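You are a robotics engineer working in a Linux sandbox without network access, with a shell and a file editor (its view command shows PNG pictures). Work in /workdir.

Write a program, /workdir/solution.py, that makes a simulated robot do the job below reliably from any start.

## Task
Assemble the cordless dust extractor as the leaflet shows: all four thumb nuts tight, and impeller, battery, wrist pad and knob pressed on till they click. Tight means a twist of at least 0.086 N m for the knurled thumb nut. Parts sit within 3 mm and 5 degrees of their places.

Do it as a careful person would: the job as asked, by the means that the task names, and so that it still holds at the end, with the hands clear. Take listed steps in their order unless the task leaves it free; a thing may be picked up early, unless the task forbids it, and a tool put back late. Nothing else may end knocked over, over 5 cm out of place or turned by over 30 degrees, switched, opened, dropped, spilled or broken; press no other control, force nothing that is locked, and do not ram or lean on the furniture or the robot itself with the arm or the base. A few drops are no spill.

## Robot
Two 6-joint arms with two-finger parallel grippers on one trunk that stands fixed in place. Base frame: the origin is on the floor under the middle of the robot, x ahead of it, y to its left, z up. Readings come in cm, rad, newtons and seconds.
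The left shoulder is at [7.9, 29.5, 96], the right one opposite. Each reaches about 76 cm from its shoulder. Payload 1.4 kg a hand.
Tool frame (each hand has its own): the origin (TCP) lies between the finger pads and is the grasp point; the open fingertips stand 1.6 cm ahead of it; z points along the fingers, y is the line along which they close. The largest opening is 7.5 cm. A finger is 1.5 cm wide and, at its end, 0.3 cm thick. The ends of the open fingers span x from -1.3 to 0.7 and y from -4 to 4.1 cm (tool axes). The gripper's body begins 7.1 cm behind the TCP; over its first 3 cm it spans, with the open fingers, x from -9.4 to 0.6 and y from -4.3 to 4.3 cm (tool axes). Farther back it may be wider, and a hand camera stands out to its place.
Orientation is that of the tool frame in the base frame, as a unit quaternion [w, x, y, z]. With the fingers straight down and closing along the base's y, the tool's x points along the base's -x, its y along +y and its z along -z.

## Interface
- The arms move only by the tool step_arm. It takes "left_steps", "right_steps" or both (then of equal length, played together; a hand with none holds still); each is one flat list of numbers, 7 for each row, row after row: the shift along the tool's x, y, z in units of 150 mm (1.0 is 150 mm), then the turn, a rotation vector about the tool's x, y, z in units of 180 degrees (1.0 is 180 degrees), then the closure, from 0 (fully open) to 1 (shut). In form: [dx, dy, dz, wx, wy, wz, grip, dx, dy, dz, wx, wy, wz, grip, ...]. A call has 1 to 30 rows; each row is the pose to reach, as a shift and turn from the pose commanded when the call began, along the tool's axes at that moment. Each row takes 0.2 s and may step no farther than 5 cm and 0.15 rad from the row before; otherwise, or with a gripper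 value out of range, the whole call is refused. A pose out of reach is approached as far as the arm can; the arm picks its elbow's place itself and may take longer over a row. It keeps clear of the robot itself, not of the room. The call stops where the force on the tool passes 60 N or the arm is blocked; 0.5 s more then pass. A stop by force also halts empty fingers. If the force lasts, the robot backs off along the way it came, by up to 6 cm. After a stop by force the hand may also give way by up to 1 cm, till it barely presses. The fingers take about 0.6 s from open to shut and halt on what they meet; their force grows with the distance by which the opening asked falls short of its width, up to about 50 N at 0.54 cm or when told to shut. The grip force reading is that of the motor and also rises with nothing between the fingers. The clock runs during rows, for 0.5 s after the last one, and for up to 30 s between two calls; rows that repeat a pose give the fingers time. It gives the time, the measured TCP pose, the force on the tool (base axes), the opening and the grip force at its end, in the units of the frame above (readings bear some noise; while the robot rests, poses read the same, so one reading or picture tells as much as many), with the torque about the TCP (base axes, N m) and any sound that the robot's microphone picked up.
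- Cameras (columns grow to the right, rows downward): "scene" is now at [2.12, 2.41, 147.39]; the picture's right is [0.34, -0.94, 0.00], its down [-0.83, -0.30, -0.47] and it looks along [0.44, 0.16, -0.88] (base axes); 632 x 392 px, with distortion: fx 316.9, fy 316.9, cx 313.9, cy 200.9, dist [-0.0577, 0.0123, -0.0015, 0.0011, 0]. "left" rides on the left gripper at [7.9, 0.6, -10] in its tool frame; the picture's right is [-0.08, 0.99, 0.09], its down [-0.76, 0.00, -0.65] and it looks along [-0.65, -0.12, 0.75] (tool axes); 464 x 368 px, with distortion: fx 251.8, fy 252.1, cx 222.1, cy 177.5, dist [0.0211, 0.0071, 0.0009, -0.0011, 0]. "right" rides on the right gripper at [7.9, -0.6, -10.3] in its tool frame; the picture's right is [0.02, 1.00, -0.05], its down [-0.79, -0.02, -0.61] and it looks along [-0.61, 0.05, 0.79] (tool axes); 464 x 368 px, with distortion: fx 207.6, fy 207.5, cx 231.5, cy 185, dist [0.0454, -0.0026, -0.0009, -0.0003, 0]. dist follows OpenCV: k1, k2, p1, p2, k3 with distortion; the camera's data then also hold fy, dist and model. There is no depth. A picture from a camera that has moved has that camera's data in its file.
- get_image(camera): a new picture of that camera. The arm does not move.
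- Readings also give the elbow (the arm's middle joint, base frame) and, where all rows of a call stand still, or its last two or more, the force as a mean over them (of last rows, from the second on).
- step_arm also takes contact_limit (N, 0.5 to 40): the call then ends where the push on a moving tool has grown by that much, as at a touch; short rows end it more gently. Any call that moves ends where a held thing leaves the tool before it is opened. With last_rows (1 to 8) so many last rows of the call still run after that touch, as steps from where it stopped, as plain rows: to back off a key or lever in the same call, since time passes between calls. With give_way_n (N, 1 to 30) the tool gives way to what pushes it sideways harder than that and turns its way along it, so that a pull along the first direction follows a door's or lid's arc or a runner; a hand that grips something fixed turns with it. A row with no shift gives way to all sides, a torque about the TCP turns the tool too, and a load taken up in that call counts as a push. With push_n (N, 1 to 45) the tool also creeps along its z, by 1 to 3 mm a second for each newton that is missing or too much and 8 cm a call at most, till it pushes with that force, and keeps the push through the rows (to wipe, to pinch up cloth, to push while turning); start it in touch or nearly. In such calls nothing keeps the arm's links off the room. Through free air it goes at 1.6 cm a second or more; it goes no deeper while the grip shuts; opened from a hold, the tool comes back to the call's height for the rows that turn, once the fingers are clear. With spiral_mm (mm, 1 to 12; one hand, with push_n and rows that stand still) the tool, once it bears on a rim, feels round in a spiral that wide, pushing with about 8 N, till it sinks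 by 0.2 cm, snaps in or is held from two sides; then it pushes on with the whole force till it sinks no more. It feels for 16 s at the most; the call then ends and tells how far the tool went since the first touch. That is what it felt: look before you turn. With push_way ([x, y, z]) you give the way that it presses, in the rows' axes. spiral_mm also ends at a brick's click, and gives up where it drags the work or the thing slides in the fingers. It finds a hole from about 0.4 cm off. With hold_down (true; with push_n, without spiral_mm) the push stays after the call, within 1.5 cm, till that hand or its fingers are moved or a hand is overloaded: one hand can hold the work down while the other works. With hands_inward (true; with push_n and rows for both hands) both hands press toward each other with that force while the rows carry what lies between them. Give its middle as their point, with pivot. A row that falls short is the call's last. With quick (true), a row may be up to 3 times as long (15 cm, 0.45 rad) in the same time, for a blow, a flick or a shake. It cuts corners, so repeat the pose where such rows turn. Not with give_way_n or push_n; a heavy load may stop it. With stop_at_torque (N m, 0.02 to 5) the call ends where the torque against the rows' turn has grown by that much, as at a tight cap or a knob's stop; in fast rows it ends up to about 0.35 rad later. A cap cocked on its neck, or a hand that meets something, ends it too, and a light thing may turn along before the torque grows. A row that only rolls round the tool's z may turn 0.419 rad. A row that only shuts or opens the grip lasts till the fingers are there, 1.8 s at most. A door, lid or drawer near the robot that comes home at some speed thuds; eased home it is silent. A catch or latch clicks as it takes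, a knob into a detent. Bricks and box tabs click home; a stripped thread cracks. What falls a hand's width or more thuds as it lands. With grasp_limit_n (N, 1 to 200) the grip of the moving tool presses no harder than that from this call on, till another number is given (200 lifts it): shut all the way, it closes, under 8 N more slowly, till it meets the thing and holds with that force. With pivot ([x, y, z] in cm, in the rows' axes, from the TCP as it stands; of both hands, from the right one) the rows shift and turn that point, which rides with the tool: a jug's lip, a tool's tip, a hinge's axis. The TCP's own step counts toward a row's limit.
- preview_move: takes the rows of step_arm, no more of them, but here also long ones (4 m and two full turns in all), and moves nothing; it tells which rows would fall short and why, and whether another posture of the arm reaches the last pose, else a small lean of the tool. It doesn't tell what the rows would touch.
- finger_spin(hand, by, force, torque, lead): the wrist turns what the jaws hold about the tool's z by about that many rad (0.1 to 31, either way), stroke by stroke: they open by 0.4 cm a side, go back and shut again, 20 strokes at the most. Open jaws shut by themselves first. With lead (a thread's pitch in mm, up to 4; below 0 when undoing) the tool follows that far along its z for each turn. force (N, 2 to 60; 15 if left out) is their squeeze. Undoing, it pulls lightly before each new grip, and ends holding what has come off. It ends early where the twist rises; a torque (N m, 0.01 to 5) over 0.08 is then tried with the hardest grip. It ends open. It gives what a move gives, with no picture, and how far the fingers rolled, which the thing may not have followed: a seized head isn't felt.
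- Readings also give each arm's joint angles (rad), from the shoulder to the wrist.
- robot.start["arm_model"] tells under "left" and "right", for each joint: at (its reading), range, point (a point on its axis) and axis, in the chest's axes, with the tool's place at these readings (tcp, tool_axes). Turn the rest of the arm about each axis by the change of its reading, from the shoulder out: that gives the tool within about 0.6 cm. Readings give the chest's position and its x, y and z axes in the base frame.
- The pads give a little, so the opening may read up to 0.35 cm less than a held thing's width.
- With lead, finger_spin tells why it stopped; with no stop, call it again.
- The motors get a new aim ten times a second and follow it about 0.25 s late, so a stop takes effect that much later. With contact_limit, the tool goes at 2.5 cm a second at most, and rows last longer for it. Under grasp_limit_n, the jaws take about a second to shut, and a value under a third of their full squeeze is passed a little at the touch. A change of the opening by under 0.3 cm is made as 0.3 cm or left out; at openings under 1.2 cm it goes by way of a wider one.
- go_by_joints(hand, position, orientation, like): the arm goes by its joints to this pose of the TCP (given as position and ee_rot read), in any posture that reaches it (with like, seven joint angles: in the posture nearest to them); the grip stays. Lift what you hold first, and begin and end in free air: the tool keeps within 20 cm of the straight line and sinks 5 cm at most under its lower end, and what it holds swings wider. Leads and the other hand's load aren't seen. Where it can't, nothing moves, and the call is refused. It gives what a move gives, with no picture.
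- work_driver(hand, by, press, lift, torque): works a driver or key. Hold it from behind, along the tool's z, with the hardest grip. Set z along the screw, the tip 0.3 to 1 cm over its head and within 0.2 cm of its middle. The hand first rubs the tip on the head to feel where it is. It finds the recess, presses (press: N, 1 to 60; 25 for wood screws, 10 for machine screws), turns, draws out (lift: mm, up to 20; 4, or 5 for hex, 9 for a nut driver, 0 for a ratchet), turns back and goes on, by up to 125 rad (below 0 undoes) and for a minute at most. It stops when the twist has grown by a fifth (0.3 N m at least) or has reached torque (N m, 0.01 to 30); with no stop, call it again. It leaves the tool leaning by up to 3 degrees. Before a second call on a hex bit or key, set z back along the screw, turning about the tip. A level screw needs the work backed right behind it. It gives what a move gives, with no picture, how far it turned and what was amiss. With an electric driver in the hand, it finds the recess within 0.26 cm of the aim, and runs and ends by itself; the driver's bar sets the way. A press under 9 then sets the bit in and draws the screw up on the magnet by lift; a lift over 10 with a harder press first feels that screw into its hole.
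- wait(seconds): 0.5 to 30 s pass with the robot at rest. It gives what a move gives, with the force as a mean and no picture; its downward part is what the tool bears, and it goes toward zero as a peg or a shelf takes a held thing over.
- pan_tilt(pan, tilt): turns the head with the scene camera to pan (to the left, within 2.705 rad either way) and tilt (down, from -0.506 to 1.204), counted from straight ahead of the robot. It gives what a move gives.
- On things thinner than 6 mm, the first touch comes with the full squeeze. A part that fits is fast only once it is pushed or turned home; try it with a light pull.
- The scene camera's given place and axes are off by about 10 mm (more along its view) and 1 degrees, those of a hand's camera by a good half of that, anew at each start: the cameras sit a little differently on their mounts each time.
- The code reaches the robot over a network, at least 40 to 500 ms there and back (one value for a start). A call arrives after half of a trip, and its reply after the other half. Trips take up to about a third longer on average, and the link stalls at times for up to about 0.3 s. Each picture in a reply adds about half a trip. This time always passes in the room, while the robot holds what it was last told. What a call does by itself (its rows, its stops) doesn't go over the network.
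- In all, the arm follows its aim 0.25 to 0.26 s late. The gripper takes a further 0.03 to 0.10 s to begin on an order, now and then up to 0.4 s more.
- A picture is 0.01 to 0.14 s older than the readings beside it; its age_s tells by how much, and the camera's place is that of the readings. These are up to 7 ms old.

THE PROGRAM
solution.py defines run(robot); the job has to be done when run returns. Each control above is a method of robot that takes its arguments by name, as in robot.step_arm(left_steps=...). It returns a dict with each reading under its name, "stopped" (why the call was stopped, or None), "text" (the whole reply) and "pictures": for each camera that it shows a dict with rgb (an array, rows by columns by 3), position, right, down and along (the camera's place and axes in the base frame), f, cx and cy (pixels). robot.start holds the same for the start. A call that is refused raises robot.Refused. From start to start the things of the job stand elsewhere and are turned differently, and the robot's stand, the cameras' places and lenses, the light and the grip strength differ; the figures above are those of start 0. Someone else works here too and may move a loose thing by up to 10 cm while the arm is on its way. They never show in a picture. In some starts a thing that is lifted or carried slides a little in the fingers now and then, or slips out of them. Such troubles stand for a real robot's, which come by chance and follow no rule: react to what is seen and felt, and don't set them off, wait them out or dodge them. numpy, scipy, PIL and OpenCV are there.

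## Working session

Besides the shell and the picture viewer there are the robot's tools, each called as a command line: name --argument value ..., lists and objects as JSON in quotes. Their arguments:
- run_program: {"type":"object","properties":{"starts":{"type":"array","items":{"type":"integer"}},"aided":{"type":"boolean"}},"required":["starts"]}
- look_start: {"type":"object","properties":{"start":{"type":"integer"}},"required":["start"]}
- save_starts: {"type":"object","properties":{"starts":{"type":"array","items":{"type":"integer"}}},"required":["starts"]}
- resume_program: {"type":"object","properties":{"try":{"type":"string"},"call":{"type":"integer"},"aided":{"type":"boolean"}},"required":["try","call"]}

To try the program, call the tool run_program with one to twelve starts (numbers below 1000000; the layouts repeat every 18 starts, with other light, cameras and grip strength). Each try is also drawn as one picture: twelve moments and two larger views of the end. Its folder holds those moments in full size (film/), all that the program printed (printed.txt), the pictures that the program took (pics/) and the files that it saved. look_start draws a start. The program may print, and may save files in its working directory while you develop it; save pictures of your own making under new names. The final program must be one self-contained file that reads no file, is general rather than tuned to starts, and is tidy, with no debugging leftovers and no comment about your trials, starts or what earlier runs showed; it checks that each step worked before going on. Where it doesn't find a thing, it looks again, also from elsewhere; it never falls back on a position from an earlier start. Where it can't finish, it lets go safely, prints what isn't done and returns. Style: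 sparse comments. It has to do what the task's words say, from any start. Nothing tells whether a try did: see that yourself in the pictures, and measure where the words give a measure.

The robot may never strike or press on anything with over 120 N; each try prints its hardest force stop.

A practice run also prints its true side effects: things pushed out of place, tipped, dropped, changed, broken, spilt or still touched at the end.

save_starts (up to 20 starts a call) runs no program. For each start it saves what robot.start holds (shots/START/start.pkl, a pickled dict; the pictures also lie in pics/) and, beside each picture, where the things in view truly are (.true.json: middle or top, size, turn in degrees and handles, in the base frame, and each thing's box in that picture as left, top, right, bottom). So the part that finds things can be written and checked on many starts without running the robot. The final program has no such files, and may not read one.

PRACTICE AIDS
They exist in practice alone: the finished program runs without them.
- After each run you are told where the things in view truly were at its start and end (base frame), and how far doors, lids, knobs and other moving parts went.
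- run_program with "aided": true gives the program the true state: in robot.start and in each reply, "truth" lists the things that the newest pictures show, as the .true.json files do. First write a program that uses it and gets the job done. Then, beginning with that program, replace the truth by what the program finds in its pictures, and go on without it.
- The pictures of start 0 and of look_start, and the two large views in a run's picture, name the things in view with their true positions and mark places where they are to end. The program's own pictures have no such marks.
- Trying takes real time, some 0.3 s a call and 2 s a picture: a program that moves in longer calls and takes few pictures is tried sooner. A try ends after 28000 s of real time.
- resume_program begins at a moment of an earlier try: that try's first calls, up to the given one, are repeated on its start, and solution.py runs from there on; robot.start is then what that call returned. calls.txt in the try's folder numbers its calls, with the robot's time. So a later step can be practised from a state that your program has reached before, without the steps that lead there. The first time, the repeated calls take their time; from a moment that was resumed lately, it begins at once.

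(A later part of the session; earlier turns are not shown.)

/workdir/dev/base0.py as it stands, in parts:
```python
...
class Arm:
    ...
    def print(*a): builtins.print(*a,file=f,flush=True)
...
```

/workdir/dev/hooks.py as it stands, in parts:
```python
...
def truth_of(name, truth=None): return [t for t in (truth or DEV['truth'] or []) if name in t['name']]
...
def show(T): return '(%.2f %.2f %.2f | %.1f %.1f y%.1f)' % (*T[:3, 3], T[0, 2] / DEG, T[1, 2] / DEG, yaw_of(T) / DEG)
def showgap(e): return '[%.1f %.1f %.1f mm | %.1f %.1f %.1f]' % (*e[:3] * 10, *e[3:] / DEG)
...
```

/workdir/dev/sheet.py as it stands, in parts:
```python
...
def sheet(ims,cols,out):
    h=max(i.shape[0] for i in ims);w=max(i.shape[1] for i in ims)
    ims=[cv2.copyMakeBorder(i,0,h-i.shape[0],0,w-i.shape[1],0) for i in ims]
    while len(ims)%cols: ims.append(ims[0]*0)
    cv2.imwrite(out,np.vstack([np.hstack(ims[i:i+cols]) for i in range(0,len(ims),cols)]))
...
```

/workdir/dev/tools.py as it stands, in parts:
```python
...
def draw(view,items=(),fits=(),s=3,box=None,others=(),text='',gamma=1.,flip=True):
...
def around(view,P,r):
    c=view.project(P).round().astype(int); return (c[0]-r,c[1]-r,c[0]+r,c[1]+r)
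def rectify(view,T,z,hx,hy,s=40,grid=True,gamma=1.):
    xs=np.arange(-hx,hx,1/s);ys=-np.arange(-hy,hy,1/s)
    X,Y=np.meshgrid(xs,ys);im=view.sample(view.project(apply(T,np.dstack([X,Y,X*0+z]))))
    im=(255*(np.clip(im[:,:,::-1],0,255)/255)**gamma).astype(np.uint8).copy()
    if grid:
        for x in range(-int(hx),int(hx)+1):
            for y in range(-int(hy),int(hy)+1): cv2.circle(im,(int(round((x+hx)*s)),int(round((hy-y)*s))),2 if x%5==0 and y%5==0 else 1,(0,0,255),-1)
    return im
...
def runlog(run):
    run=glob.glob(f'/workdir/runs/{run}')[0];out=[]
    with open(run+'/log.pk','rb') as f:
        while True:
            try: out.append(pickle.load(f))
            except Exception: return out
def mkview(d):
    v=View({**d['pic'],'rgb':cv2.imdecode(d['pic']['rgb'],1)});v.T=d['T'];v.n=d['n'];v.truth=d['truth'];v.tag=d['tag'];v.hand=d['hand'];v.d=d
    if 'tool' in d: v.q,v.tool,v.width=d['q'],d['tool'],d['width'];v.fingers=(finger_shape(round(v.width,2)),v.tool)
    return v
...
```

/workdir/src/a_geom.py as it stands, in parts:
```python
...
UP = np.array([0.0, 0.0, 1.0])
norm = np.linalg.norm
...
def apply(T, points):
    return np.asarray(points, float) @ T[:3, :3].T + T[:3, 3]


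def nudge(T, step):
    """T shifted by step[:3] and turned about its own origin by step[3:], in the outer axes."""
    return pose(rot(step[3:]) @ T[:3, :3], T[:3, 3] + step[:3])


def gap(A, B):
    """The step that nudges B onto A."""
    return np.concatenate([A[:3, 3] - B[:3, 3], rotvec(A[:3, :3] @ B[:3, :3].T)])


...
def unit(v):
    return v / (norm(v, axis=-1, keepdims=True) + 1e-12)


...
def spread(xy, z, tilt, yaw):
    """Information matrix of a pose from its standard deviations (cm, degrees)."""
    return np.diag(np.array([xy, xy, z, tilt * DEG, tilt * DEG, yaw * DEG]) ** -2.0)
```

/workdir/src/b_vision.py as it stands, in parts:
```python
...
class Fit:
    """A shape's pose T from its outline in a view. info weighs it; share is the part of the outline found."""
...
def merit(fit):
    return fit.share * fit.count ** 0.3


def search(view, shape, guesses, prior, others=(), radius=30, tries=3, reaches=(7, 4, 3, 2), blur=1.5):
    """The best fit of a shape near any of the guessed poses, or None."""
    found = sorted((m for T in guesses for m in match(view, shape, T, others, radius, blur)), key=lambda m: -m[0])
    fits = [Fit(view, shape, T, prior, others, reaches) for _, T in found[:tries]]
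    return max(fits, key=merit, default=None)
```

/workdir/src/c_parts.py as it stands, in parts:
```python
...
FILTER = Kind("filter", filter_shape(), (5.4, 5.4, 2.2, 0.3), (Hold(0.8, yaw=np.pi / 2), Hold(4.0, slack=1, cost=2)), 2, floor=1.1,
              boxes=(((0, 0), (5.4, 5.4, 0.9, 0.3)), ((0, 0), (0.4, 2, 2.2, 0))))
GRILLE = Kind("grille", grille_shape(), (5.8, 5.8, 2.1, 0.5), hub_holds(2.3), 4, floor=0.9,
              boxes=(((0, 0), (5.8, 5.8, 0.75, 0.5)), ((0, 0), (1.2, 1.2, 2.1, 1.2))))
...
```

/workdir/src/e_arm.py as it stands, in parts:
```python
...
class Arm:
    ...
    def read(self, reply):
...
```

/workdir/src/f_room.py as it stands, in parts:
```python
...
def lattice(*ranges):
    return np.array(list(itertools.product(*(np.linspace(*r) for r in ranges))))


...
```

View /workdir/v/b.png

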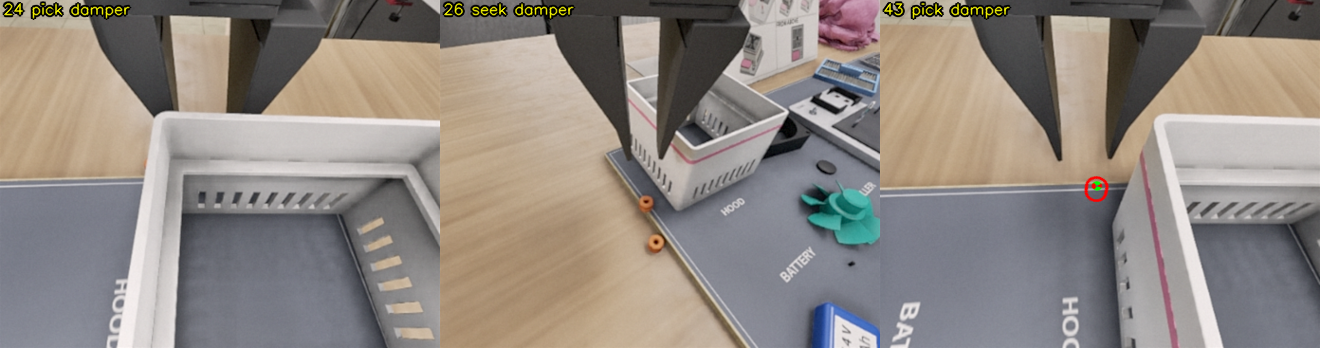

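```bash
cd /workdir && cat > dev/multi <<'E'
#!/usr/bin/env python3
# multi RUN start:n,n start:n [size=] [r=] [cols=]
import sys; A=sys.argv[1:]; exec(open('/workdir/dev/tools.py').read())
o=dict(size=330,r=0,cols=4); ims=[]
for a in A[1:]:
    if '=' in a: o[a.split('=')[0]]=int(a.split('=')[1])
for a in A[1:]:
    if ':' not in a: continue
    s,ns=a.split(':'); L=runlog(f'{A[0]}_*start{s}')
    for n in map(int,ns.split(',')):
        v=[mkview(d) for d in L if d['kind']=='view' and d['n']==n][0]; F=[type('F',(),d) for d in L if d['kind']=='fit' and d['n']==n]; r=o['r']
        if r: ims.append(draw(v,fits=F,s=o['size']/2/r,box=around(v,apply(v.tool,(0,0,2)),r),text=f'{s}:{n} {v.tag}',gamma=.75))
        else: ims.append(draw(v,fits=F,s=o['size']/v.size[0],text=f'{s}:{n} {v.tag}',gamma=.75,flip=hasattr(v,'tool')))
sheet(ims,o['cols'],'/workdir/v/a.png')
E
chmod +x dev/multi; dev/multi 019 3:67 9:105 11:96,106 13:46,48,52,81,104,135 r=60 size=264 cols=5 && cp v/a.png v/b.png; dev/multi 019 3:25,29 11:49 13:113 16:70,272 size=440 cols=3
```

```text
(no output)
```

View /workdir/v/b.png

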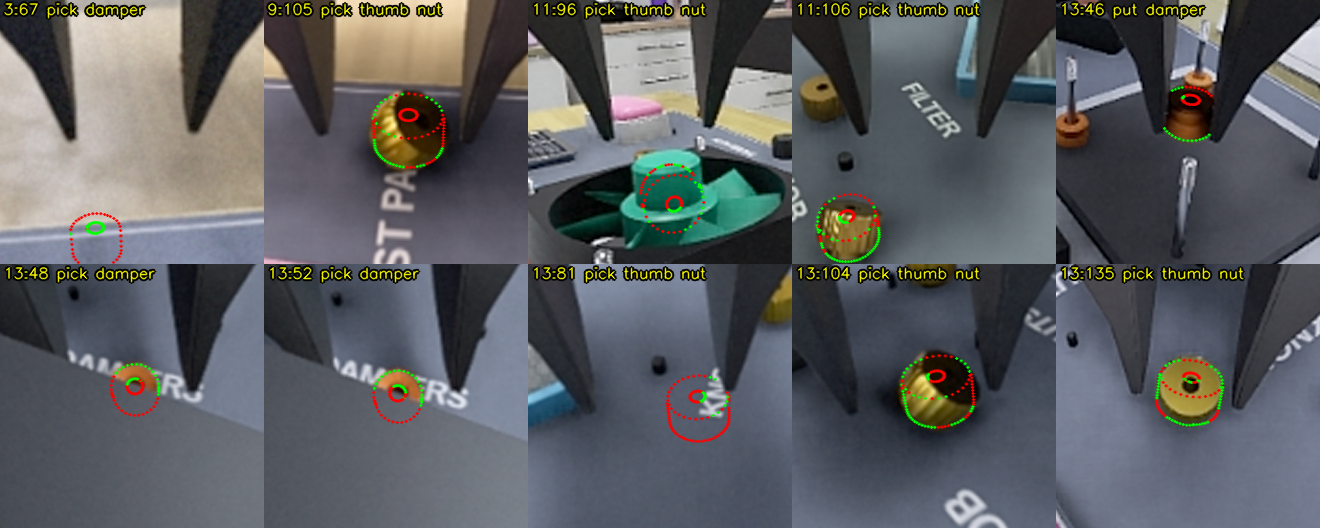

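View /workdir/v/a.png

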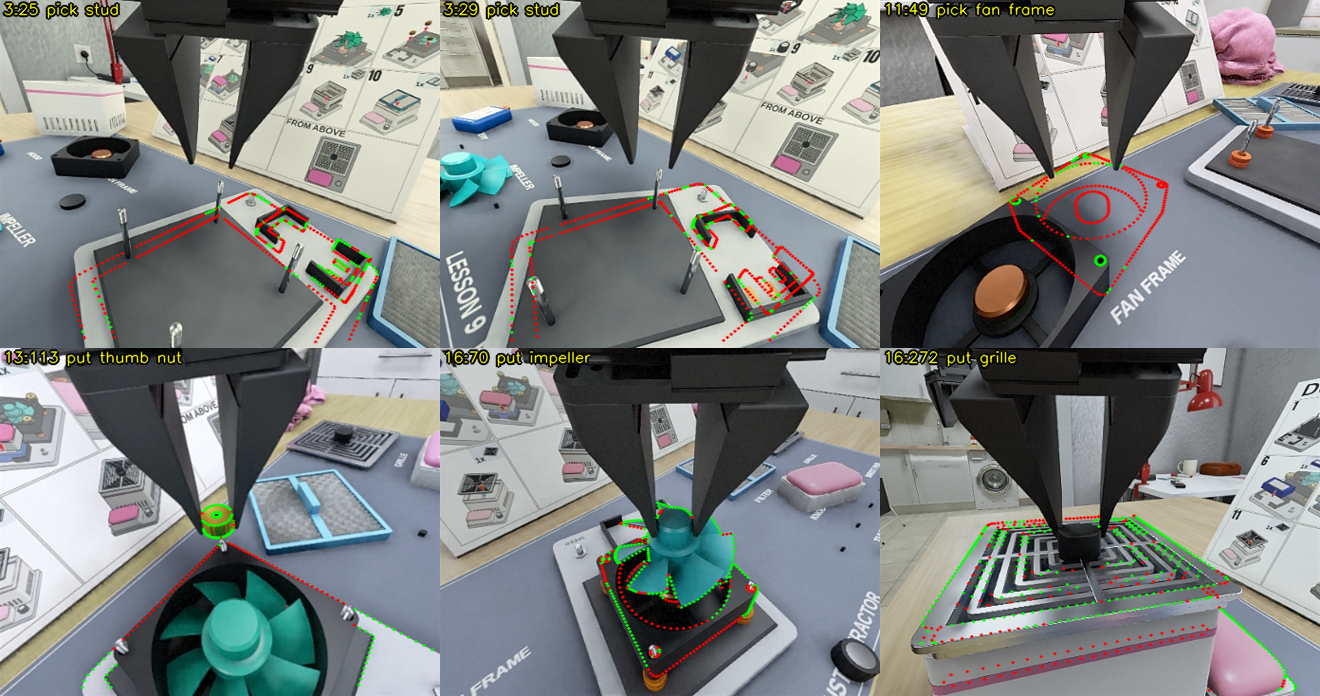

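```bash
cd /workdir && cat > dev/track <<'E'
#!/usr/bin/env python3
# track RUN NAME FROM TO : changes of true poses
import sys; A=sys.argv[1:]; exec(open('/workdir/dev/tools.py').read())
known=[]
for d in runlog(A[0]):
    if d['kind']=='view' and d['clock']<=float(A[3]):
        for t in truth_of(A[1],d['truth'] or [{'name':''}]):
            key=np.r_[t['centre'],t['tilt']/20]
            if not any(norm(key-k)<float(A[4] if len(A)>4 else .25) for k in known):
                known.append(key)
                if d['clock']>=float(A[2]) and t['centre'][2]<float(A[5] if len(A)>5 else 77.5): print('%.0f'%d['clock'],d['n'],d['tag'],t['centre'],'y',t['yaw'],'t',t['tilt'])
E
chmod +x dev/track; dev/track 019_start9 nut 0 930; W=120 dev/lg 019_start9 825 896 "PICK|loose|line_up|!!|travel"; echo; dev/track 019_start13 nut 0 1400;  W=120 dev/lg 019_start13 937 955 "PICK|loose|line_up|!!|travel|trim"; W=120 dev/lg 019_start13 1356 1395 "PICK|loose|line_up|!!|small"
```

```text
7 0  [22.4, 5.3, 75.0] y 90.0 t 90
7 0  [23.7, -34.8, 75.7] y -64.0 t 0
7 0  [30.6, -19.1, 75.7] y 55.0 t 0
52 10 survey [17.4, -28.9, 74.8] y -39.0 t 0
840 99 pick thumb nut [24.8, -35.0, 75.7] y -64.0 t 0
849 100 pick thumb nut [25.4, -34.8, 75.7] y -58.0 t 0
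855 101 pick thumb nut [26.3, -34.4, 75.7] y -45.0 t 0
860 102 pick thumb nut [26.6, -34.3, 75.9] y -47.0 t 44
862 103 pick thumb nut [27.4, -34.0, 75.7] y -40.0 t 0
866 104 pick thumb nut [28.0, -33.9, 75.7] y -43.0 t 0
870 105 pick thumb nut [28.4, -33.8, 75.9] y -51.0 t 39
 825.4 PICK nut right (23.20 -34.37 75.96 | 0 0 y-0.0) pitch 15.0 0.0
 825.4 travel right (23.12 -34.08 80.47 | 3.8 -14.3 y-75.0) short 0 ends 1.4 1.69
 835.6 loose 98 nut (0.95, 106, '[0.7 -1.1 0.8 | 0 0 -2.4]')
 835.6 line_up [33.5 -10.2 0 | -2.8 -9.6 -2.3] height 2.48 elbow 2.71
 839.8 loose 99 nut (0.93, 104, '[10.4 0.4 2.5 | 0 0 -1.9]')
 839.8 line_up [11.6 -1.7 0 | 0.2 0.5 -1.9] height 0.71 elbow 2.75
 849.2 loose 100 nut (0.96, 107, '[6.3 1.7 0.2 | 0 0 -2.5]')
 849.2 line_up [6.6 2.1 0 | -0.1 -0.2 -2.2] height 0.81 elbow 2.69
 854.6 loose 101 nut (0.88, 98, '[9.7 3.3 -1.3 | 0 0 -2.4]')
 854.6 line_up [9.8 4.2 0 | -0.2 -0.2 -2.3] height 0.86 elbow 2.66
 860.1 loose 102 nut (0.62, 70, '[3.2 0.2 0.3 | 0 0 0.1]')
 860.1 line_up [3.7 0.4 0 | 0 0.0 0.3] height 0.68 elbow 2.63
 862.2 loose 103 nut (0.89, 100, '[8.0 2.9 -0.8 | 0 0 -4.3]')
 862.2 line_up [8.0 2.9 0 | -0.1 0.8 -4.2] height 0.7 elbow 2.63
 866.2 loose 104 nut (0.88, 99, '[6.1 1.1 0.2 | 0 0 -3.6]')
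 866.2 line_up [5.8 0.6 0 | 0.1 0.2 -3.6] height 0.77 elbow 2.58
 870.1 loose 105 nut (0.37, 41, '[2.9 0 0.0 | 0 0 -0.0]')
 875.0 travel right (25.91 -47.94 97.65 | 4.7 -3.2 y-34.4) short 0 ends 5.62 12.81
 878.2 travel right (23.98 -30.01 87.96 | 5.7 -8.1 y-54.7) short 0 ends 12.88 6.33
 882.5 travel right (24.00 -37.45 87.96 | 8.1 5.7 y35.3) short 0 ends 7.15 7.45
 886.8 PICK nut right (16.87 -28.29 75.07 | 0 -0.1 y0.3) pitch 25.06 0.0
 886.8 travel right (17.30 -28.53 79.48 | -21.1 12.1 y-30.0) short 0 ends 7.11 0.38
 895.3 !! right None {'right hand out of reach, approached as far as the arm can': "row 13 (row 13: the arm would meet t

6 0  [30.0, -1.3, 75.1] y -12.0 t 0
6 0  [25.5, -15.2, 75.1] y -30.0 t 0
6 0  [23.3, -10.0, 75.1] y 159.0 t 0
34 4 cal [17.1, 6.5, 74.4] y 101.0 t 90
354 48 pick damper [28.7, -9.0, 75.1] y -12.0 t 0
954 104 pick thumb nut [28.7, -8.8, 75.3] y -7.0 t 39
1055 115 pick thumb nut [44.7, 5.7, 75.1] y 39.0 t 0
1386 134 pick thumb nut [29.0, -8.9, 75.3] y -19.0 t 44
1394 135 pick thumb nut [29.5, -8.6, 75.1] y -21.0 t 0
 937.9 PICK nut left (30.20 -8.00 74.55 | 0 0 y-0.1) pitch 14.97 0.0
 937.9 travel left (30.27 -7.71 79.05 | -3.9 -14.3 y-105.3) short 0 ends 1.86 1.69
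 948.7 loose 103 nut (0.97, 107, '[1.2 -0.8 4.2 | 0 0.0 -6.5]')
 948.7 line_up [6.9 -14.0 0 | -3.3 -1.9 -6.8] height 3.29 elbow 1.51
 952.8 trim [-1.2 1.3 0 | 0.1 0.3 -0.3] [-0.3 17.73 0. 7.58 -3.73 -4.82]
 954.5 trim [0.1 0.5 0 | 0 0 -0.2] [-0.44 14.62 0. 2.22 0.12 -4.96]
 954.5 loose 104 nut (0.47, 53, '[-1.6 0 0.2 | 0 0.0 0.1]')
1365.3 PICK nut right (30.47 -7.90 74.81 | -26.7 16.3 y148.6) pitch 15.0 1
1381.0 loose 133 nut (0.84, 97, '[-0.6 -0.4 0.3 | 0 0 0.6]')
1381.0 line_up [8.9 13.9 0 | 4.3 -2.8 0.9] height 2.68 elbow 2.15
1386.4 loose 134 nut (0.6, 64, '[3.7 -2.2 -1.6 | 0 0 -7.4]')
1386.4 line_up [4.9 -2.7 0 | 0.2 0 -7.6] height 0.69 elbow 2.17
1394.2 loose 135 nut (0.48, 54, '[6.4 3.4 -0.4 | 0 0 0.4]')
```

```bash
cd /workdir && cat > /tmp/s.py <<'E'
import glob,re,numpy as np,collections
np.set_printoptions(precision=2,suppress=True,linewidth=200)
H=collections.defaultdict(list); D=collections.defaultdict(list)
for f in glob.glob('runs/019*/out.txt'):
    key=None
    for l in open(f):
        if ' PICK ' in l: kind=re.search('PICK (.*) (left|right)',l)[1]; key='pick '+kind
        elif 'gripped' in l: key='put '+kind; D['w '+kind].append([float(l.split()[2])])
        elif 'line_up' in l and key: H[key].append(float(l.split('height')[1].split()[0])); key=None
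        elif 'dipped' in l: D[kind].append([float(x) for x in l.split('[')[1].split()[:3]])
for k in sorted(H): print(k,len(H[k]),np.percentile(H[k],[0,10,50,90,100]))
for k in sorted(D): print(k,len(D[k]),np.mean(D[k],0),np.min(D[k],0),np.max(D[k],0))
E
python3 /tmp/s.py; grep -h "!!" runs/019*/out.txt | grep -v heard | cut -c1-330 | head -12; grep -h "heard" runs/019*/out.txt | sed 's/.*heard//' | sed 's/[0-9.]//g' | sort | uniq -c
```

```text
pick battery 5 [2.34 2.35 2.64 2.89 2.95]
pick damper 32 [2.11 2.22 2.39 2.61 2.71]
pick fan frame 7 [3.36 3.5  3.61 3.89 4.06]
pick filter 2 [2.45 2.46 2.5  2.53 2.54]
pick grille 1 [3.12 3.12 3.12 3.12 3.12]
pick hood 2 [3.05 3.1  3.3  3.51 3.56]
pick impeller 11 [2.24 2.43 2.58 2.69 2.72]
pick knob 10 [2.39 2.73 2.96 3.05 3.05]
pick stud 17 [3.41 3.56 3.78 3.97 4.  ]
pick thumb nut 37 [1.94 2.23 2.76 3.06 3.29]
pick wrist pad 6 [4.01 4.01 4.33 4.64 4.66]
put battery 4 [0.77 0.86 1.1  1.53 1.7 ]
put damper 30 [0.72 1.32 1.54 1.85 1.93]
put fan frame 7 [0.74 1.03 1.35 1.47 1.49]
put filter 2 [1.52 1.55 1.7  1.84 1.87]
put grille 1 [1.15 1.15 1.15 1.15 1.15]
put hood 2 [5.5  5.56 5.8  6.04 6.1 ]
put impeller 7 [1.18 1.31 1.47 1.72 1.73]
put knob 3 [0.39 0.47 0.77 1.38 1.53]
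put thumb nut 21 [1.5  1.55 1.82 2.07 2.18]
put wrist pad 4 [1.5  1.76 2.46 2.63 2.66]
battery 5 [0.52 0.1  0.02] [-0.6 -1.1 -1.4] [1.6 1.  1.8]
damper 31 [-0.58 -0.01 -0.46] [-2.4 -2.1 -3.2] [2.7 2.1 3.8]
fan frame 7 [-0.49  0.11  0.93] [-2.2 -0.4 -1.9] [0.9 0.6 5.2]
filter 2 [ 1.1  -0.05  3.75] [ 0.1 -0.1  2.8] [ 2.1 -0.   4.7]
grille 1 [ 0.1 -0.5  1.7] [ 0.1 -0.5  1.7] [ 0.1 -0.5  1.7]
hood 2 [-0.05 -0.25  0.45] [-0.3 -0.6 -0.5] [0.2 0.1 1.4]
impeller 11 [-0.25 -0.26  0.34] [-1.9 -1.9 -1.7] [1.6 0.8 2.5]
knob 4 [-0.92  0.65 -1.12] [-2.3 -0.4 -3.8] [0.4 1.3 0.6]
stud 17 [-0.22 -0.04  1.06] [-1.4 -1.1 -1.2] [1.5 1.2 3.4]
thumb nut 22 [-0.24 -0.33 -0.16] [-2.1 -2.3 -3.6] [1.7 0.9 1.9]
w battery 5 [3.65] [3.63] [3.67]
w damper 31 [1.2] [1.01] [1.27]
w fan frame 7 [2.36] [2.34] [2.38]
w filter 2 [0.7] [0.7] [0.7]
w grille 1 [2.22] [2.22] [2.22]
w hood 2 [0.23] [0.23] [0.23]
w impeller 11 [2.06] [2.02] [2.11]
w knob 4 [2.09] [2.07] [2.11]
w stud 17 [0.36] [0.35] [0.36]
w thumb nut 22 [1.7] [1.65] [1.73]
w wrist pad 4 [4.97] [4.83] [5.03]
wrist pad 4 [1.15 1.27 2.53] [-1.4  0.6 -3.9] [ 7.2  2.8 13.3]
1233.6   !! left stopped in row 19 (left hand): the held thing left the tool; the commanded pose is now the measured one {}
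 895.3   !! right None {'right hand out of reach, approached as far as the arm can': "row 13 (row 13: the arm would meet the robot's body; short by 0.6 cm and 0.07 rad)"}
 909.7   !! right None {'right hand out of reach, approached as far as the arm can': "row 10 (row 10: the arm would meet the robot's body; short by 0.9 cm and 0.017 rad)"}
 923.7   !! right None {'right hand out of reach, approached as far as the arm can': "row 10 (row 10: the arm would meet the robot's body; short by 0.9 cm and 0.017 rad)"}
     17 ': 'snap'}
      1 ': 'thud'}
      1 ': 'thud, thud'}
```

```bash
cd /workdir && for s in 1 3 13 16 15 11 9; do echo -n "$s: "; grep -E "STEP|PECK" runs/019_start$s/out.txt | awk '/STEP/{printf " |%s",$3} /PECK/{match($0,/height [-0-9.]+/); h=substr($0,RSTART+7,RLENGTH-7); match($0,/TRUE\([-0-9.]+ [-0-9.]+/); printf " %s(%s)",h,substr($0,RSTART+5,RLENGTH-5)}'; echo; done; W=140 dev/lg 019_start3 2300 2540 "PICK|PECK|press|CONF|!!|TROU"
```

```text
1:  |0 2.51(1.0 -0.1) |1 2.57(0.1 -0.1) |2 2.09(0.6 1.1) |3 2.7(0.9 1.2) |4 1.36(-0.3 1.2) |5 0.19(0.6 2.3) |6 -0.09(-0.2 -0.7) |7 -0.07(0.0 -0.1) |8 -0.05(0.4 -0.1) |9 -0.03(-0.2 -0.4) |10 0.58(-0.8 0.4) |11 -0.03(-0.8 0.4) |12 0.04(-0.6 0.0) |13 0.06(-0.8 0.0) |14 1.63(0.8 5.1)
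3:  |0 2.73(-0.4 0.4) |1 2.97(0.6 0.5) |2 2.34(0.5 1.2) |3 2.57(-0.5 1.0) |4 1.34(0.4 0.6) |5 0.27(-0.9 1.2) |6 -0.19(-0.2 0.5) |7 0.05(0.8 -0.6) |8 -0.14(0.4 -0.3) |9 0.08(0.1 -0.0) |10 0.52(-0.1 0.4) |11 0.08(-0.1 0.4) |12 -0.07(-0.0 -0.0)
13:  |0 3.78(0.3 -0.0) 2.61(0.3 -0.0) |1 2.79(0.1 1.1) |2 2.83(0.4 0.3) |3 2.92(-0.0 -0.6) |4 1.52(0.2 0.2) |5 0.58(-0.9 -0.7) |6 -0.02(0.3 -0.0) |7 -0.05(1.0 -0.8) |8 -0.01(0.0 0.1) |9 |10 0.44(0.1 -0.8) |11 0.14(0.1 -0.8) |12
16:  |0 2.85(-0.2 -0.4) |1 2.82(-0.2 -0.1) |2 2.57(-0.1 0.6) |3 3.03(-0.1 0.8) |4 1.42(0.3 0.3) |5 0.15(0.3 0.3) |6 -0.01(-1.5 1.5) |7 -0.05(0.0 -0.2) |8 0.05(-0.6 2.8) |9 0.02(0.6 2.7) |10 0.91(1.2 0.5) |11 -0.01(1.3 -0.5) |12 -0.03(1.4 0.2) |13 0.03(0.1 1.1) |14 0.68(-0.9 1.0) |15 0.6(-4.6 -3.3) 0.51(-6.8 -0.4) 0.51(-5.9 0.7) 0.6(-7.7 -1.5) 0.54(-4.6 -3.3) |
15:  |0 2.74(0.4 -0.7) |1 2.96(0.4 -1.1) |2 2.5(0.1 -0.8) |3 2.73(0.0 -0.1) |4 1.54(0.3 -0.9) |5 1.28(-0.7 -1.0) |6 -0.05(0.3 0.3) |7 -0.06(-1.0 -0.2) |8 -0.1(-0.2 -0.5) | |9
11:  |0 2.95(-0.8 -0.9) |1 2.77(1.0 -0.3) |2 2.56(-0.8 -0.2) |3 2.62(0.0 -1.1) |4 1.13(-0.8 0.3) |5 1.27(-1.7 1.4) |6
9:  |0 2.65(0.4 -0.7) |1 3.04(0.4 -1.1) |2 4.14(-4.1 1.9) 4.1(-3.1 1.0) 4.06(-3.1 2.0) 3.42(0.1 -0.8) |3 3.0(0.1 -1.1) |4 1.38(0.3 -0.9) |5 0.6(-0.7 -2.0) |6 -0.08(0.3 0.3) |7
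2319.0 PECK [0. 0.] height 0.08 [-0.5 0.1 0.8 | 0.3 -0.2 0.2] TRUE(-0.1 0.4 1.0 y-180 t1)
2322.7 press 6 0.21 [-2.7, -1.7, 7.6]
2324.5 press 12 0.04 [-0.9, -1.2, 12.0]
2326.3 press 18 -0.14 [-2.5, -2.1, 19.2]
2328.2 press 24 -0.4 [0.5, 1.1, 24.9]
2330.0 press 30 -1.0 [0.6, -0.7, 29.2]
2352.5 press 10 0.35 [1.3, 0.2, 12.8]
2354.4 press 17 0.2 [0.5, 1.4, 20.4]
2356.2 press 24 -0.09 [-2.0, -1.6, 27.0]
2358.0 press 31 -0.77 [5.1, 2.3, 31.8]
2363.3 CONFIRM 217 wrist pad (0.99, 109, 0.05, 1.2) TRUE(0.2 -0.5 2.0 y-180 t0)
2363.3 TROUBLE the wrist pad did not click
2393.0 press 10 0.24 [0.8, 1.7, 15.5]
2394.8 press 17 -0.04 [2.2, 1.3, 22.0]
2396.6 press 24 -0.55 [-1.8, -1.1, 28.0]
2398.5 !! right None {'heard': 'snap'}
2398.5 press 31 -0.97 [-1.7, 0.1, 33.5]
2404.1 CONFIRM 222 wrist pad (0.88, 105, 0.03, 0.2) TRUE(0.2 -0.5 1.0 y-180 t0)
2404.1 PICK knob right (39.33 -40.14 75.24 | 0 0 y-0.3) pitch 14.97 0.0
2453.8 PECK [0. 0.] height -0.07 [0.4 1.1 -0.7 | 0.3 -0.1 0.0] TRUE(0 0 2.0 y150 t1)
2457.5 press 6 0.03 [-0.4, -1.5, 13.5]
2459.3 press 12 -0.19 [-3.4, -0.5, 17.1]
2461.2 press 18 -0.42 [-2.5, -1.5, 22.4]
2463.0 press 24 -1.03 [0.3, 1.1, 26.3]
2478.8 press 10 -0.09 [3.0, 3.3, 17.0]
2480.6 press 17 -0.39 [-1.2, 0.8, 21.5]
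2482.4 press 24 -0.92 [-0.6, 1.7, 27.3]
2487.6 CONFIRM 234 knob (1.0, 65, 0.16, 0.1) TRUE(0 0 2.0 y151 t0)
2487.6 TROUBLE the knob did not click
2527.2 press 10 0.15 [-2.6, -3.0, 12.1]
2529.0 press 17 -0.05 [-0.9, -0.2, 20.4]
2530.9 press 24 -0.42 [1.5, 0.5, 26.0]
2532.7 press 31 -1.09 [3.1, 2.1, 30.1]
2538.6 CONFIRM 240 knob (1.0, 66, 0.12, 0.1) TRUE(0 0 2.0 y148 t0)
2538.6 TROUBLE the knob did not click
```

```bash
cd /workdir && W=130; export W; dev/lg 019_start11 379 480 "PICK|travel|grip|TROU|SEEK|small|!!|CONF"; sed -n '/^ *2[3-5][0-9]\b/p' runs/019_start11/calls.txt | awk '$0~/ 43[0-9]\./' | cut -c1-200; dev/lg 019_start11 480 745 "PICK|TROU|SEEK|small|STAND"; python3 - <<'E'
exec(open('/workdir/dev/tools.py').read())
for d in runlog('019_start11'):
    if d['kind']=='reply' and 425<d['clock']<445: print(d['clock'],show(d['tool']),d['r']['left_grip_width'],d['r'].get('heard'),d['r']['stopped'])
E
```

```text
 379.6 CONFIRM 65 impeller (0.91, 107, 0.05, 0.8) TRUE(-0.8 0.3 0 y-59 t0)
 379.6 PICK nut left (28.00 -9.05 76.27 | 0 0.1 y-0.3) pitch 15.05 0.0
 379.6 travel left (27.86 -8.79 80.77 | 7.3 -13.0 y-61.0) short 0 ends 1.51 1.67
 417.1 gripped 1.7 18.8 [0.3 0.2 0 | 0.1 -0.1 0.0]
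 418.6 travel left (39.37 2.52 85.80 | 12.1 -9.6 y-39.3) short 0 ends 2.92 1.94
 438.7 !! left stopped in row 5 (left hand): the held thing left the tool; the commanded pose is now the measured one {'heard': 't
 438.7 TROUBLE stopped in row 5 (left hand): the held thing left the tool; the commanded pose is now the measured one
 439.7 !! left None {'heard': 'thud'}
 443.6 travel left (25.91 47.94 97.65 | 4.7 3.2 y34.4) short 0 ends 5.25 13.74
 448.1 travel left (40.83 7.20 91.93 | 1.0 -9.9 y-84.3) short 0 ends 13.82 7.65
 454.4 travel left (34.81 4.15 91.93 | 9.9 1.0 y5.7) short 0 ends 7.7 7.65
 458.5 CONFIRM 77 nut (0.34, 38, 0.88, 0.0) TRUE(183.8 -50.4 -58.0 y18 t0)
 458.5 CONFIRM 78 nut (0.37, 41, 0.79, 0.0) TRUE(183.8 -50.4 -58.0 y18 t0)
 458.5 SEEK nut [39.39 2.69 76.87]
 458.5 travel left (40.87 7.22 88.27 | 1.0 -9.9 y-84.3) short 0 ends 8.94 5.84
 462.8 travel left (34.85 4.17 88.27 | 9.9 1.0 y5.7) short 0 ends 5.92 5.84
 466.9 travel left (25.91 47.94 97.65 | 4.7 3.2 y34.4) short 0 ends 5.87 13.65
 479.7 PICK nut right (37.42 -16.33 76.27 | 0 0 y0.2) pitch 14.97 0.0
 479.7 travel right (37.21 -16.12 80.77 | 10.5 -10.4 y-44.9) short 0 ends 13.23 1.67
246 430.6 s step_arm
247 432.3 s step_arm
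248 432.4 s get_image
249 434.2 s step_arm
250 434.3 s get_image
251 436.1 s step_arm
252 436.2 s get_image
253 438.7 s step_arm
254 439.7 s step_arm
 607.9 TROUBLE the hand does not come to rest over its aim
 626.1 SEEK nut [39.35 2.7 76.87]
 634.4 small nut 0.19 0.77 (44.08 0.73 82.50 | 14.5 55.4 y75.3) True
 634.4 STAND UP 11.85 90.02 [255.29 40. 60. -30. ]
 634.4 PICK nut left (44.08 0.73 82.50 | 14.5 55.4 y75.3) pitch 40.0 1
 652.9 TROUBLE the nut is not where it was
 672.9 SEEK nut [39.39 2.69 76.87]
 694.8 PICK nut right (38.58 -19.63 76.27 | 0 0 y-0.1) pitch 15.04 0.0
 744.5 TROUBLE the nut is not where it was
425.7 (39.38 2.62 84.83 | 13.0 -10.3 y-39.8) 1.7 None None
427.3 (39.61 2.44 84.84 | 13.5 -10.8 y-39.8) 1.7 None None
429.0 (39.52 2.51 84.82 | 13.3 -10.6 y-39.8) 1.7 None None
430.6 (39.52 2.51 84.82 | 13.3 -10.6 y-39.8) 1.7 None None
432.3 (39.40 2.61 84.82 | 13.0 -10.4 y-39.8) 1.7 None None
434.2 (39.57 2.48 84.84 | 13.4 -10.7 y-39.8) 1.7 None None
436.1 (39.51 2.52 84.84 | 13.3 -10.6 y-39.8) 1.7 None None
438.7 (39.31 2.75 83.69 | 12.2 -9.5 y-38.6) 0.3 thud, thud stopped in row 5 (left hand): the held thing left the tool; the commanded pose is now the measured one
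439.7 (39.31 2.75 83.69 | 12.2 -9.5 y-38.6) 0.33 thud None
441.1 (39.31 2.75 83.70 | 12.2 -9.5 y-38.6) 1.12 None None
442.8 (39.21 2.81 89.19 | 12.1 -9.4 y-38.5) 1.12 None None
443.6 (39.17 2.84 89.18 | 12.0 -9.3 y-38.5) 1.12 None None
```

```bash
cd /workdir && W=130; export W; dev/lg 019_start15 690 813 "TIGHT|TWIST|stroke|base|TROU|stock chas"; dev/track 019_start15 chassis 300 940 .4 99
```

```text
 691.1 base 87 0.96 52 [-2.2 -0.3 -0.9 | 0 0.1 0.4]
 703.0 base 88 0.96 53 [0.5 -0.2 -0.3 | 0 0 -0.2]
 705.1 base 89 0.94 50 [-1.4 0.3 -0.5 | 0 0 0.2]
 714.2 base 91 0.96 123 [2.3 -0.2 -0.3 | 0.1 0.1 -0.0]
 714.2 TIGHTEN left 40.0 2.4
 722.6 base 92 0.98 155 [1.9 0.8 0 | -0.1 -0.1 0.2]
 738.7 base 93 0.96 188 [-2.8 -1.7 0.3 | 0 0 -0.7]
 738.7 TWIST 0.29 [0.09, 0.13, 0.1, 0.08, 0.06] TRUE(-1.0 -0.2 0 y57 t0)
 746.2 stroke 0.67 0.07 1.7 [-0.1 -1.1 -5.2 | -0.6 0.4 0.7]
 759.8 stroke 1.06 0.08 1.67 [0.7 5.3 -5.3 | 0.4 0.9 1.1]
 773.5 stroke 1.44 0.11 1.7 [0.3 2.6 -5.4 | -0.2 0.5 0.9]
 780.0 base 94 0.97 221 [1.2 -0.6 0.5 | -0.1 -0.1 0.0]
 787.6 stroke 1.82 0.05 0 [-10.8 11.9 -10.4 | 1.4 4.1 1.3]
 787.6 TROUBLE the fingers missed a nut
 796.5 stock chassis 0.89 779 [-0.3 1.9 -0.1 | 0 -0.2 0.3]
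 796.5 TIGHTEN left 40.0 2.4
 803.5 base 96 0.93 127 [-1.3 0.7 0.1 | 0 0 0.1]
 812.6 stroke 2.2 0.05 0 [-2.2 14.1 -4.6 | 1.7 1.8 1.4]
 812.6 TROUBLE the fingers missed a nut
914 100 tighten [50.6, 7.1, 78.2] y -122.0 t 0
```

```bash
cd /workdir && W=130; export W; dev/lg 019_start1 2195 2257 "PICK|loose|rest|grip|dipped|held|base|PECK|CONF"; echo; dev/lg 019_start16 2700 2790 "PICK|loose|rest|grip|dipped|held|base|PECK|CONF"
```

```text
2195.8 PECK [0. 0.] height 0.06 [-0.5 1.2 0.6 | 0.4 0.2 1.0] TRUE(-0.8 0 0 y90 t0)
2198.8 base 230 0.82 267 [0 0.5 1.8 | -0.2 0 0.6]
2198.8 CONFIRM 230 hood (0.91, 257, 0.01, 0.1) TRUE(0.2 0.1 0 y90 t0)
2198.8 PICK filter right (53.29 -23.81 77.74 | 0.4 0.4 y106.5) pitch 14.54 0.0
2207.6 loose 231 filter (0.81, 276, '[-1.1 0.4 2.3 | -0.1 1.6 0.4]')
2207.6 rest 2.86 [-0.8 -0.3 0.8 | -0.4 1.4 -0.1]
2212.7 loose 232 filter (0.77, 258, '[0.3 0 1.0 | 0 0.3 0.0]')
2212.7 rest 2.27 [-1.0 -0.5 1.0 | -0.4 1.2 -0.1]
2214.6 dipped [0.1 -0.1 2.8 | 0.1 0 -0.1]
2216.7 gripped 0.7 38.8 [0.0 0 0.0 | 0 0.0 0.0]
2222.4 held 233 filter 0.72 214 [0.0 0.1 -0.3 | -0.1 0.2 -0.1]
2222.4 base 233 0.92 175 [-1.8 1.6 -0.2 | 0 0.1 -0.1]
2235.8 held 234 filter 0.74 222 [-0.1 0 -0.2 | 0 -0.4 0.0]
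2235.8 base 234 0.72 132 [0.9 0.4 0.4 | 0 0 -0.1]
2237.9 held 235 filter 0.73 217 [0 0 -0.1 | 0.1 -0.1 0.0]
2237.9 base 235 0.73 136 [0.1 -0.7 0.3 | 0 0.0 -0.0]
2241.7 held 236 filter 0.77 228 [0.0 0 -0.1 | 0 0 -0.0]
2241.7 base 236 0.78 145 [0.5 0.3 0.4 | 0 -0.1 -0.0]
2245.2 PECK [0. 0.] height 1.63 [0.3 0.1 16.3 | -0.3 0 0.3] TRUE(0.8 5.1 11.0 y1 t7)
2250.2 base 238 0.83 322 [0.1 0.1 0.7 | 0.2 -0.1 -0.3]
2250.2 CONFIRM 238 filter (0.44, 141, 0.59, 2.9) TRUE(0.9 4.1 -1.0 y0 t13)
2256.0 base 239 0.83 325 [-0.5 0.7 0.6 | 0.1 -0.1 0.1]
2256.0 CONFIRM 239 filter (0.53, 163, 1.03, 5.6) TRUE(0.9 4.1 -1.0 y0 t13)
2256.0 base 240 0.81 470 [-0.6 -1.2 0.7 | 0.1 -0.1 -0.2]
2256.0 CONFIRM 240 filter (0.59, 188, 0.94, 8.0) TRUE(0.9 4.1 -1.0 y0 t13)

2703.9 base 251 0.99 304 [0.1 0 1.3 | 0.1 0.1 -0.1]
2703.9 CONFIRM 251 filter (0.97, 268, 0.12, 0.3) TRUE(0.2 0.1 0 y180 t0)
2703.9 PICK grille right (63.34 -33.86 76.68 | -0.3 0.3 y6.6) pitch 30.36 0.0
2710.7 loose 252 grille (0.77, 261, '[1.5 0.9 0.6 | -0.2 0.9 -0.1]')
2710.7 rest 0.53 [-1.2 0.1 0.9 | -0.5 0.5 -0.0]
2715.3 loose 253 grille (0.77, 249, '[1.0 0.3 0.1 | 0.2 -0.2 0.2]')
2715.3 rest 0.29 [-1.5 0.1 0.9 | -0.4 0.3 0.0]
2718.0 loose 254 grille (0.77, 251, '[-0.1 -0.1 0.2 | 0 0.0 -0.1]')
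2718.0 rest 0.31 [-1.5 0.1 0.9 | -0.4 0.3 0.0]
2720.7 dipped [0.1 -0.5 1.7 | -0.1 -0.2 -0.2]
2723.1 gripped 2.22 26.4 [0.0 0 0.0 | 0 0.0 0.0]
2730.8 held 255 grille 0.75 238 [0.5 2.1 -0.3 | -0.3 0.1 -0.0]
2730.8 base 255 0.7 117 [2.5 -0.1 -1.0 | 0.1 0 0.3]
2735.7 held 256 grille 0.65 207 [0.7 -0.2 0.1 | 0.6 0.8 0.0]
2735.7 base 256 0.63 87 [0.0 -0.8 -0.2 | 0.1 0 0.1]
2741.1 PECK [0. 0.] height 0.6 [2.4 1.5 6.0 | -0.4 -0.7 -0.2] TRUE(-4.6 -3.3 4.0 y91 t0)
2743.7 held 258 grille 0.65 208 [0.8 0 -0.2 | -0.3 1.5 -0.3]
2743.7 base 258 0.76 93 [0.3 -0.3 0 | 0.1 -0.3 -0.6]
2760.2 held 259 grille 0.65 207 [0.1 -0.1 -0.1 | 0 0.1 0.0]
2760.2 base 259 0.58 81 [-1.2 0.2 0.9 | -0.1 0 0.9]
2765.1 PECK [0. 0.] height 0.51 [-0.5 -0.3 5.1 | 0.1 -0.2 -0.9] TRUE(-6.8 -0.4 5.0 y90 t0)
2768.1 held 261 grille 0.67 211 [0.0 0.1 0.2 | 0.2 1.0 0.2]
2768.1 base 261 0.76 95 [-0.1 -0.8 1.2 | 0 -0.3 -0.8]
2772.7 held 262 grille 0.67 213 [0.3 -0.1 -0.1 | -0.1 0.3 -0.0]
2772.7 base 262 0.69 87 [-0.1 -0.4 0.9 | 0 -0.2 -0.1]
2777.6 PECK [0.1 0. ] height 0.51 [-0.1 0.1 5.1 | -0.2 -0.1 0.1] TRUE(-5.9 0.7 5.0 y90 t0)
2780.2 held 264 grille 0.63 198 [0 0.2 0.1 | 0.3 0.6 0.2]
2780.2 base 264 0.76 97 [0 -0.1 1.0 | 0 -0.3 -0.1]
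```

```bash
cd /workdir && dev/multi 019 1:232,236 16:254,256 size=660 cols=2
```

```text
(no output)
```

View /workdir/v/a.png

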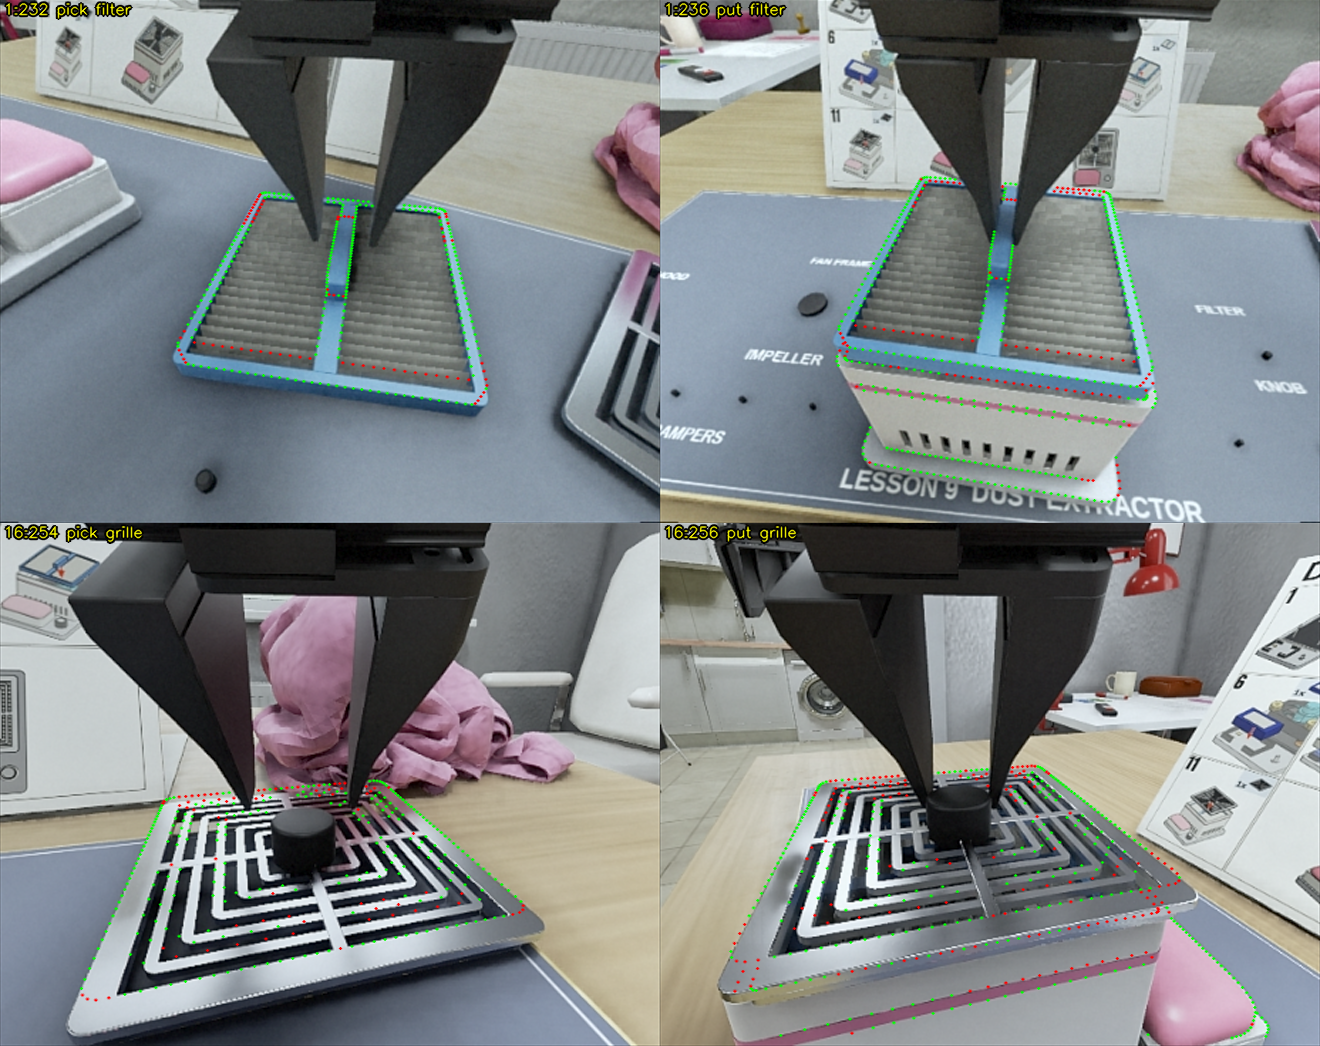

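```bash
cd /workdir && sed -n 1,95p src/b_vision.py
```

```text
# ---------------------------------------------------------------- shapes and outline fitting

# For each paint: the mix of R, G and B that is higher inside its outline than outside.
PAINTS = {
    "dark": (-.33, -.33, -.33), "light": (.33, .33, .33), "orange": (1, -1.1, 0), "brass": (.65, 0, -1.1),
    "teal": (-1, .7, .3), "blue": (-.6, -.4, 1), "sky": (-.7, 0, 1), "pink": (.8, -1.2, .4), "paper": (.2, -.3, -.6),
    "white": (0, .25, .75), "mirror": (0, 0, 0), "plain": (0, 0, 0),
}
PAINT_NAMES = list(PAINTS)
PAINT_MIX = np.array(list(PAINTS.values()), float)
MIRROR = PAINT_NAMES.index("mirror")


class Solid:
    """A convex piece of a thing. A marking hides nothing; keep picks the edge points to follow."""

    def __init__(self, corners, paint="plain", marking=False, keep=None, step=0.2):
        corners = np.asarray(corners, float)
        self.paint = PAINT_NAMES.index(paint)
        self.marking = marking
        hull = ConvexHull(corners)
        self.planes = np.unique(hull.equations.round(5), axis=0)
        self.centre = corners.mean(0)
        self.radius = norm(corners - self.centre, axis=1).max()
        edges = []
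        for i, (face, neighbours) in enumerate(zip(hull.simplices, hull.neighbors)):
            for k, j in enumerate(neighbours):
                one, other = hull.equations[i, :3], hull.equations[j, :3]
                if j > i and one @ other < 0.9999:
                    a, b = corners[np.delete(face, k)]
                    n = max(1, round(norm(b - a) / step)) if norm(b - a) > 0.03 else 0
                    edges += [(a + (b - a) * (m + 0.5) / n, unit(b - a), one, other) for m in range(n)]
        self.edges = np.array(edges)
        if paint == "plain":
            self.edges = self.edges[:0]
        elif keep is not None:
            self.edges = self.edges[keep(*self.edges[:, 0].T)]

    def moved(self, T):
        other = copy.copy(self)
        other.centre, other.planes = apply(T, self.centre), self.planes @ inv(T)
        other.edges = self.edges @ T[:3, :3].T + np.outer([1, 0, 0, 0], T[:3, 3])
        return other

    def hit(self, eye, rays):
        """How far along each unit ray from eye this solid begins (inf where it is missed)."""
        reach = np.full(len(rays), np.inf)
        to_centre = self.centre - eye
        near = to_centre @ to_centre - (rays @ to_centre) ** 2 < self.radius ** 2
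        if near.any():
            slope = rays[near] @ self.planes[:, :3].T + 1e-12
            t = -(self.planes[:, :3] @ eye + self.planes[:, 3]) / slope
            enter, leave = np.where(slope < 0, t, 0).max(1), np.where(slope > 0, t, np.inf).min(1)
            reach[near] = np.where(enter < leave, enter, np.inf)
        return reach


def ring(radius, z, at=(0, 0), n=32):
    a = np.arange(n) * 2 * np.pi / n
    return np.c_[at[0] + radius * np.cos(a), at[1] + radius * np.sin(a), np.full(n, z)]


def oblong(hx, hy, z, at=(0, 0), corner=0.0):
    a = np.linspace(0, np.pi / 2, 5 if corner else 1)
    quarter = np.c_[hx - corner + corner * np.cos(a), hy - corner + corner * np.sin(a)]
    xy = np.vstack([quarter * s for s in itertools.product((1, -1), repeat=2)]) + at
    return np.c_[xy, np.full(len(xy), z)]


def turned(profile, paint, n=32, **more):
    return Solid(np.vstack([ring(radius, z, n=n) for radius, z in profile]), paint, **more)


def rounded(profile, paint, **more):
    return Solid(np.vstack([oblong(hx, hy, z, corner=corner) for hx, hy, corner, z in profile]), paint, **more)


def spot(radius, z, paint, at=(0, 0), n=16, **more):
    return drum(radius, z - 0.01, z, paint, at, n, marking=True, **more)


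def patch(hx, hy, z, paint, at=(0, 0), corner=0.0, **more):
    return block(hx, hy, z - 0.01, z, paint, at, corner, marking=True, **more)


def drum(radius, z0, z1, paint="plain", at=(0, 0), n=32, **more):
    return Solid(np.vstack([ring(radius, z0, at, n), ring(radius, z1, at, n)]), paint, **more)


def block(hx, hy, z0, z1, paint="plain", at=(0, 0), corner=0.0, **more):
    return Solid(np.vstack([oblong(hx, hy, z0, at, corner), oblong(hx, hy, z1, at, corner)]), paint, **more)


class View:
    """A picture with its lens; T is the pose of the camera in the frame that things are given in."""
```

```bash
cd /workdir && cat >> src/b_vision.py <<'E'

def refine(view, shape, fit, prior, others=(), mean=None):
    """Shakes a fit out of a wrong set of edges, by trying it nearer, farther and tilted."""
    mean = fit.T if mean is None else mean
    ray = unit(fit.T[:3, 3] - fit.eye)
    shakes = [np.r_[ray * depth, unit(np.cross(ray, UP)) * tilt] for depth, tilt in lattice((-0.5, 0.5, 3), (-0.035, 0.035, 3))]
    while fit.share < 0.93:
        best = max((Fit(view, shape, nudge(fit.T, shake), prior, others, (4, 3, 2, 2), mean) for shake in shakes), key=merit)
        if merit(best) < 1.02 * merit(fit):
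            break
        fit = best
    return fit

E
cat > /tmp/g.py <<'E'
exec(open('/workdir/dev/tools.py').read())
ims=[]
for run,n,K in (('019_start1',232,FILTER),('019_start1',236,FILTER),('019_start16',254,GRILLE),('019_start16',256,GRILLE)):
    L=runlog(run); v=[mkview(d) for d in L if d['kind']=='view' and d['n']==n][0]; T=[d['T'] for d in L if d['kind']=='fit' and d['n']==n and d['name']==K.name][0]
    P=spread(1,.5,4,6); f=Fit(v,K.shape,T,P,[v.fingers],(4,2,2)); t0=time.time(); g=refine(v,K.shape,f,P,[v.fingers]); print(n,f.share,g.share,showgap(gap(g.T,T)),time.time()-t0)
    if K is GRILLE: ims+=[draw(v,fits=[g],s=1.6,box=(50,0,450,200)),rectify(v,g.T,.75,6.6,6.6,s=36)]
sheet(ims,2,'v/a.png')
E
python3 /tmp/g.py
```

```text
232 0.7754491017964071 0.9228486646884273 [-3.4 -1.0 0.6 mm | 0.6 -1.8 0.1] 0.18083810806274414
236 0.7651006711409396 0.940983606557377 [-4.1 0.2 0.2 mm | 0.0 -1.1 -0.0] 0.09260368347167969
254 0.754601226993865 0.754601226993865 [0.0 -0.0 0.0 mm | 0.0 -0.0 -0.0] 0.0925900936126709
256 0.664576802507837 0.921875 [-0.3 -6.9 0.3 mm | 1.1 0.2 0.2] 0.3708767890930176
```

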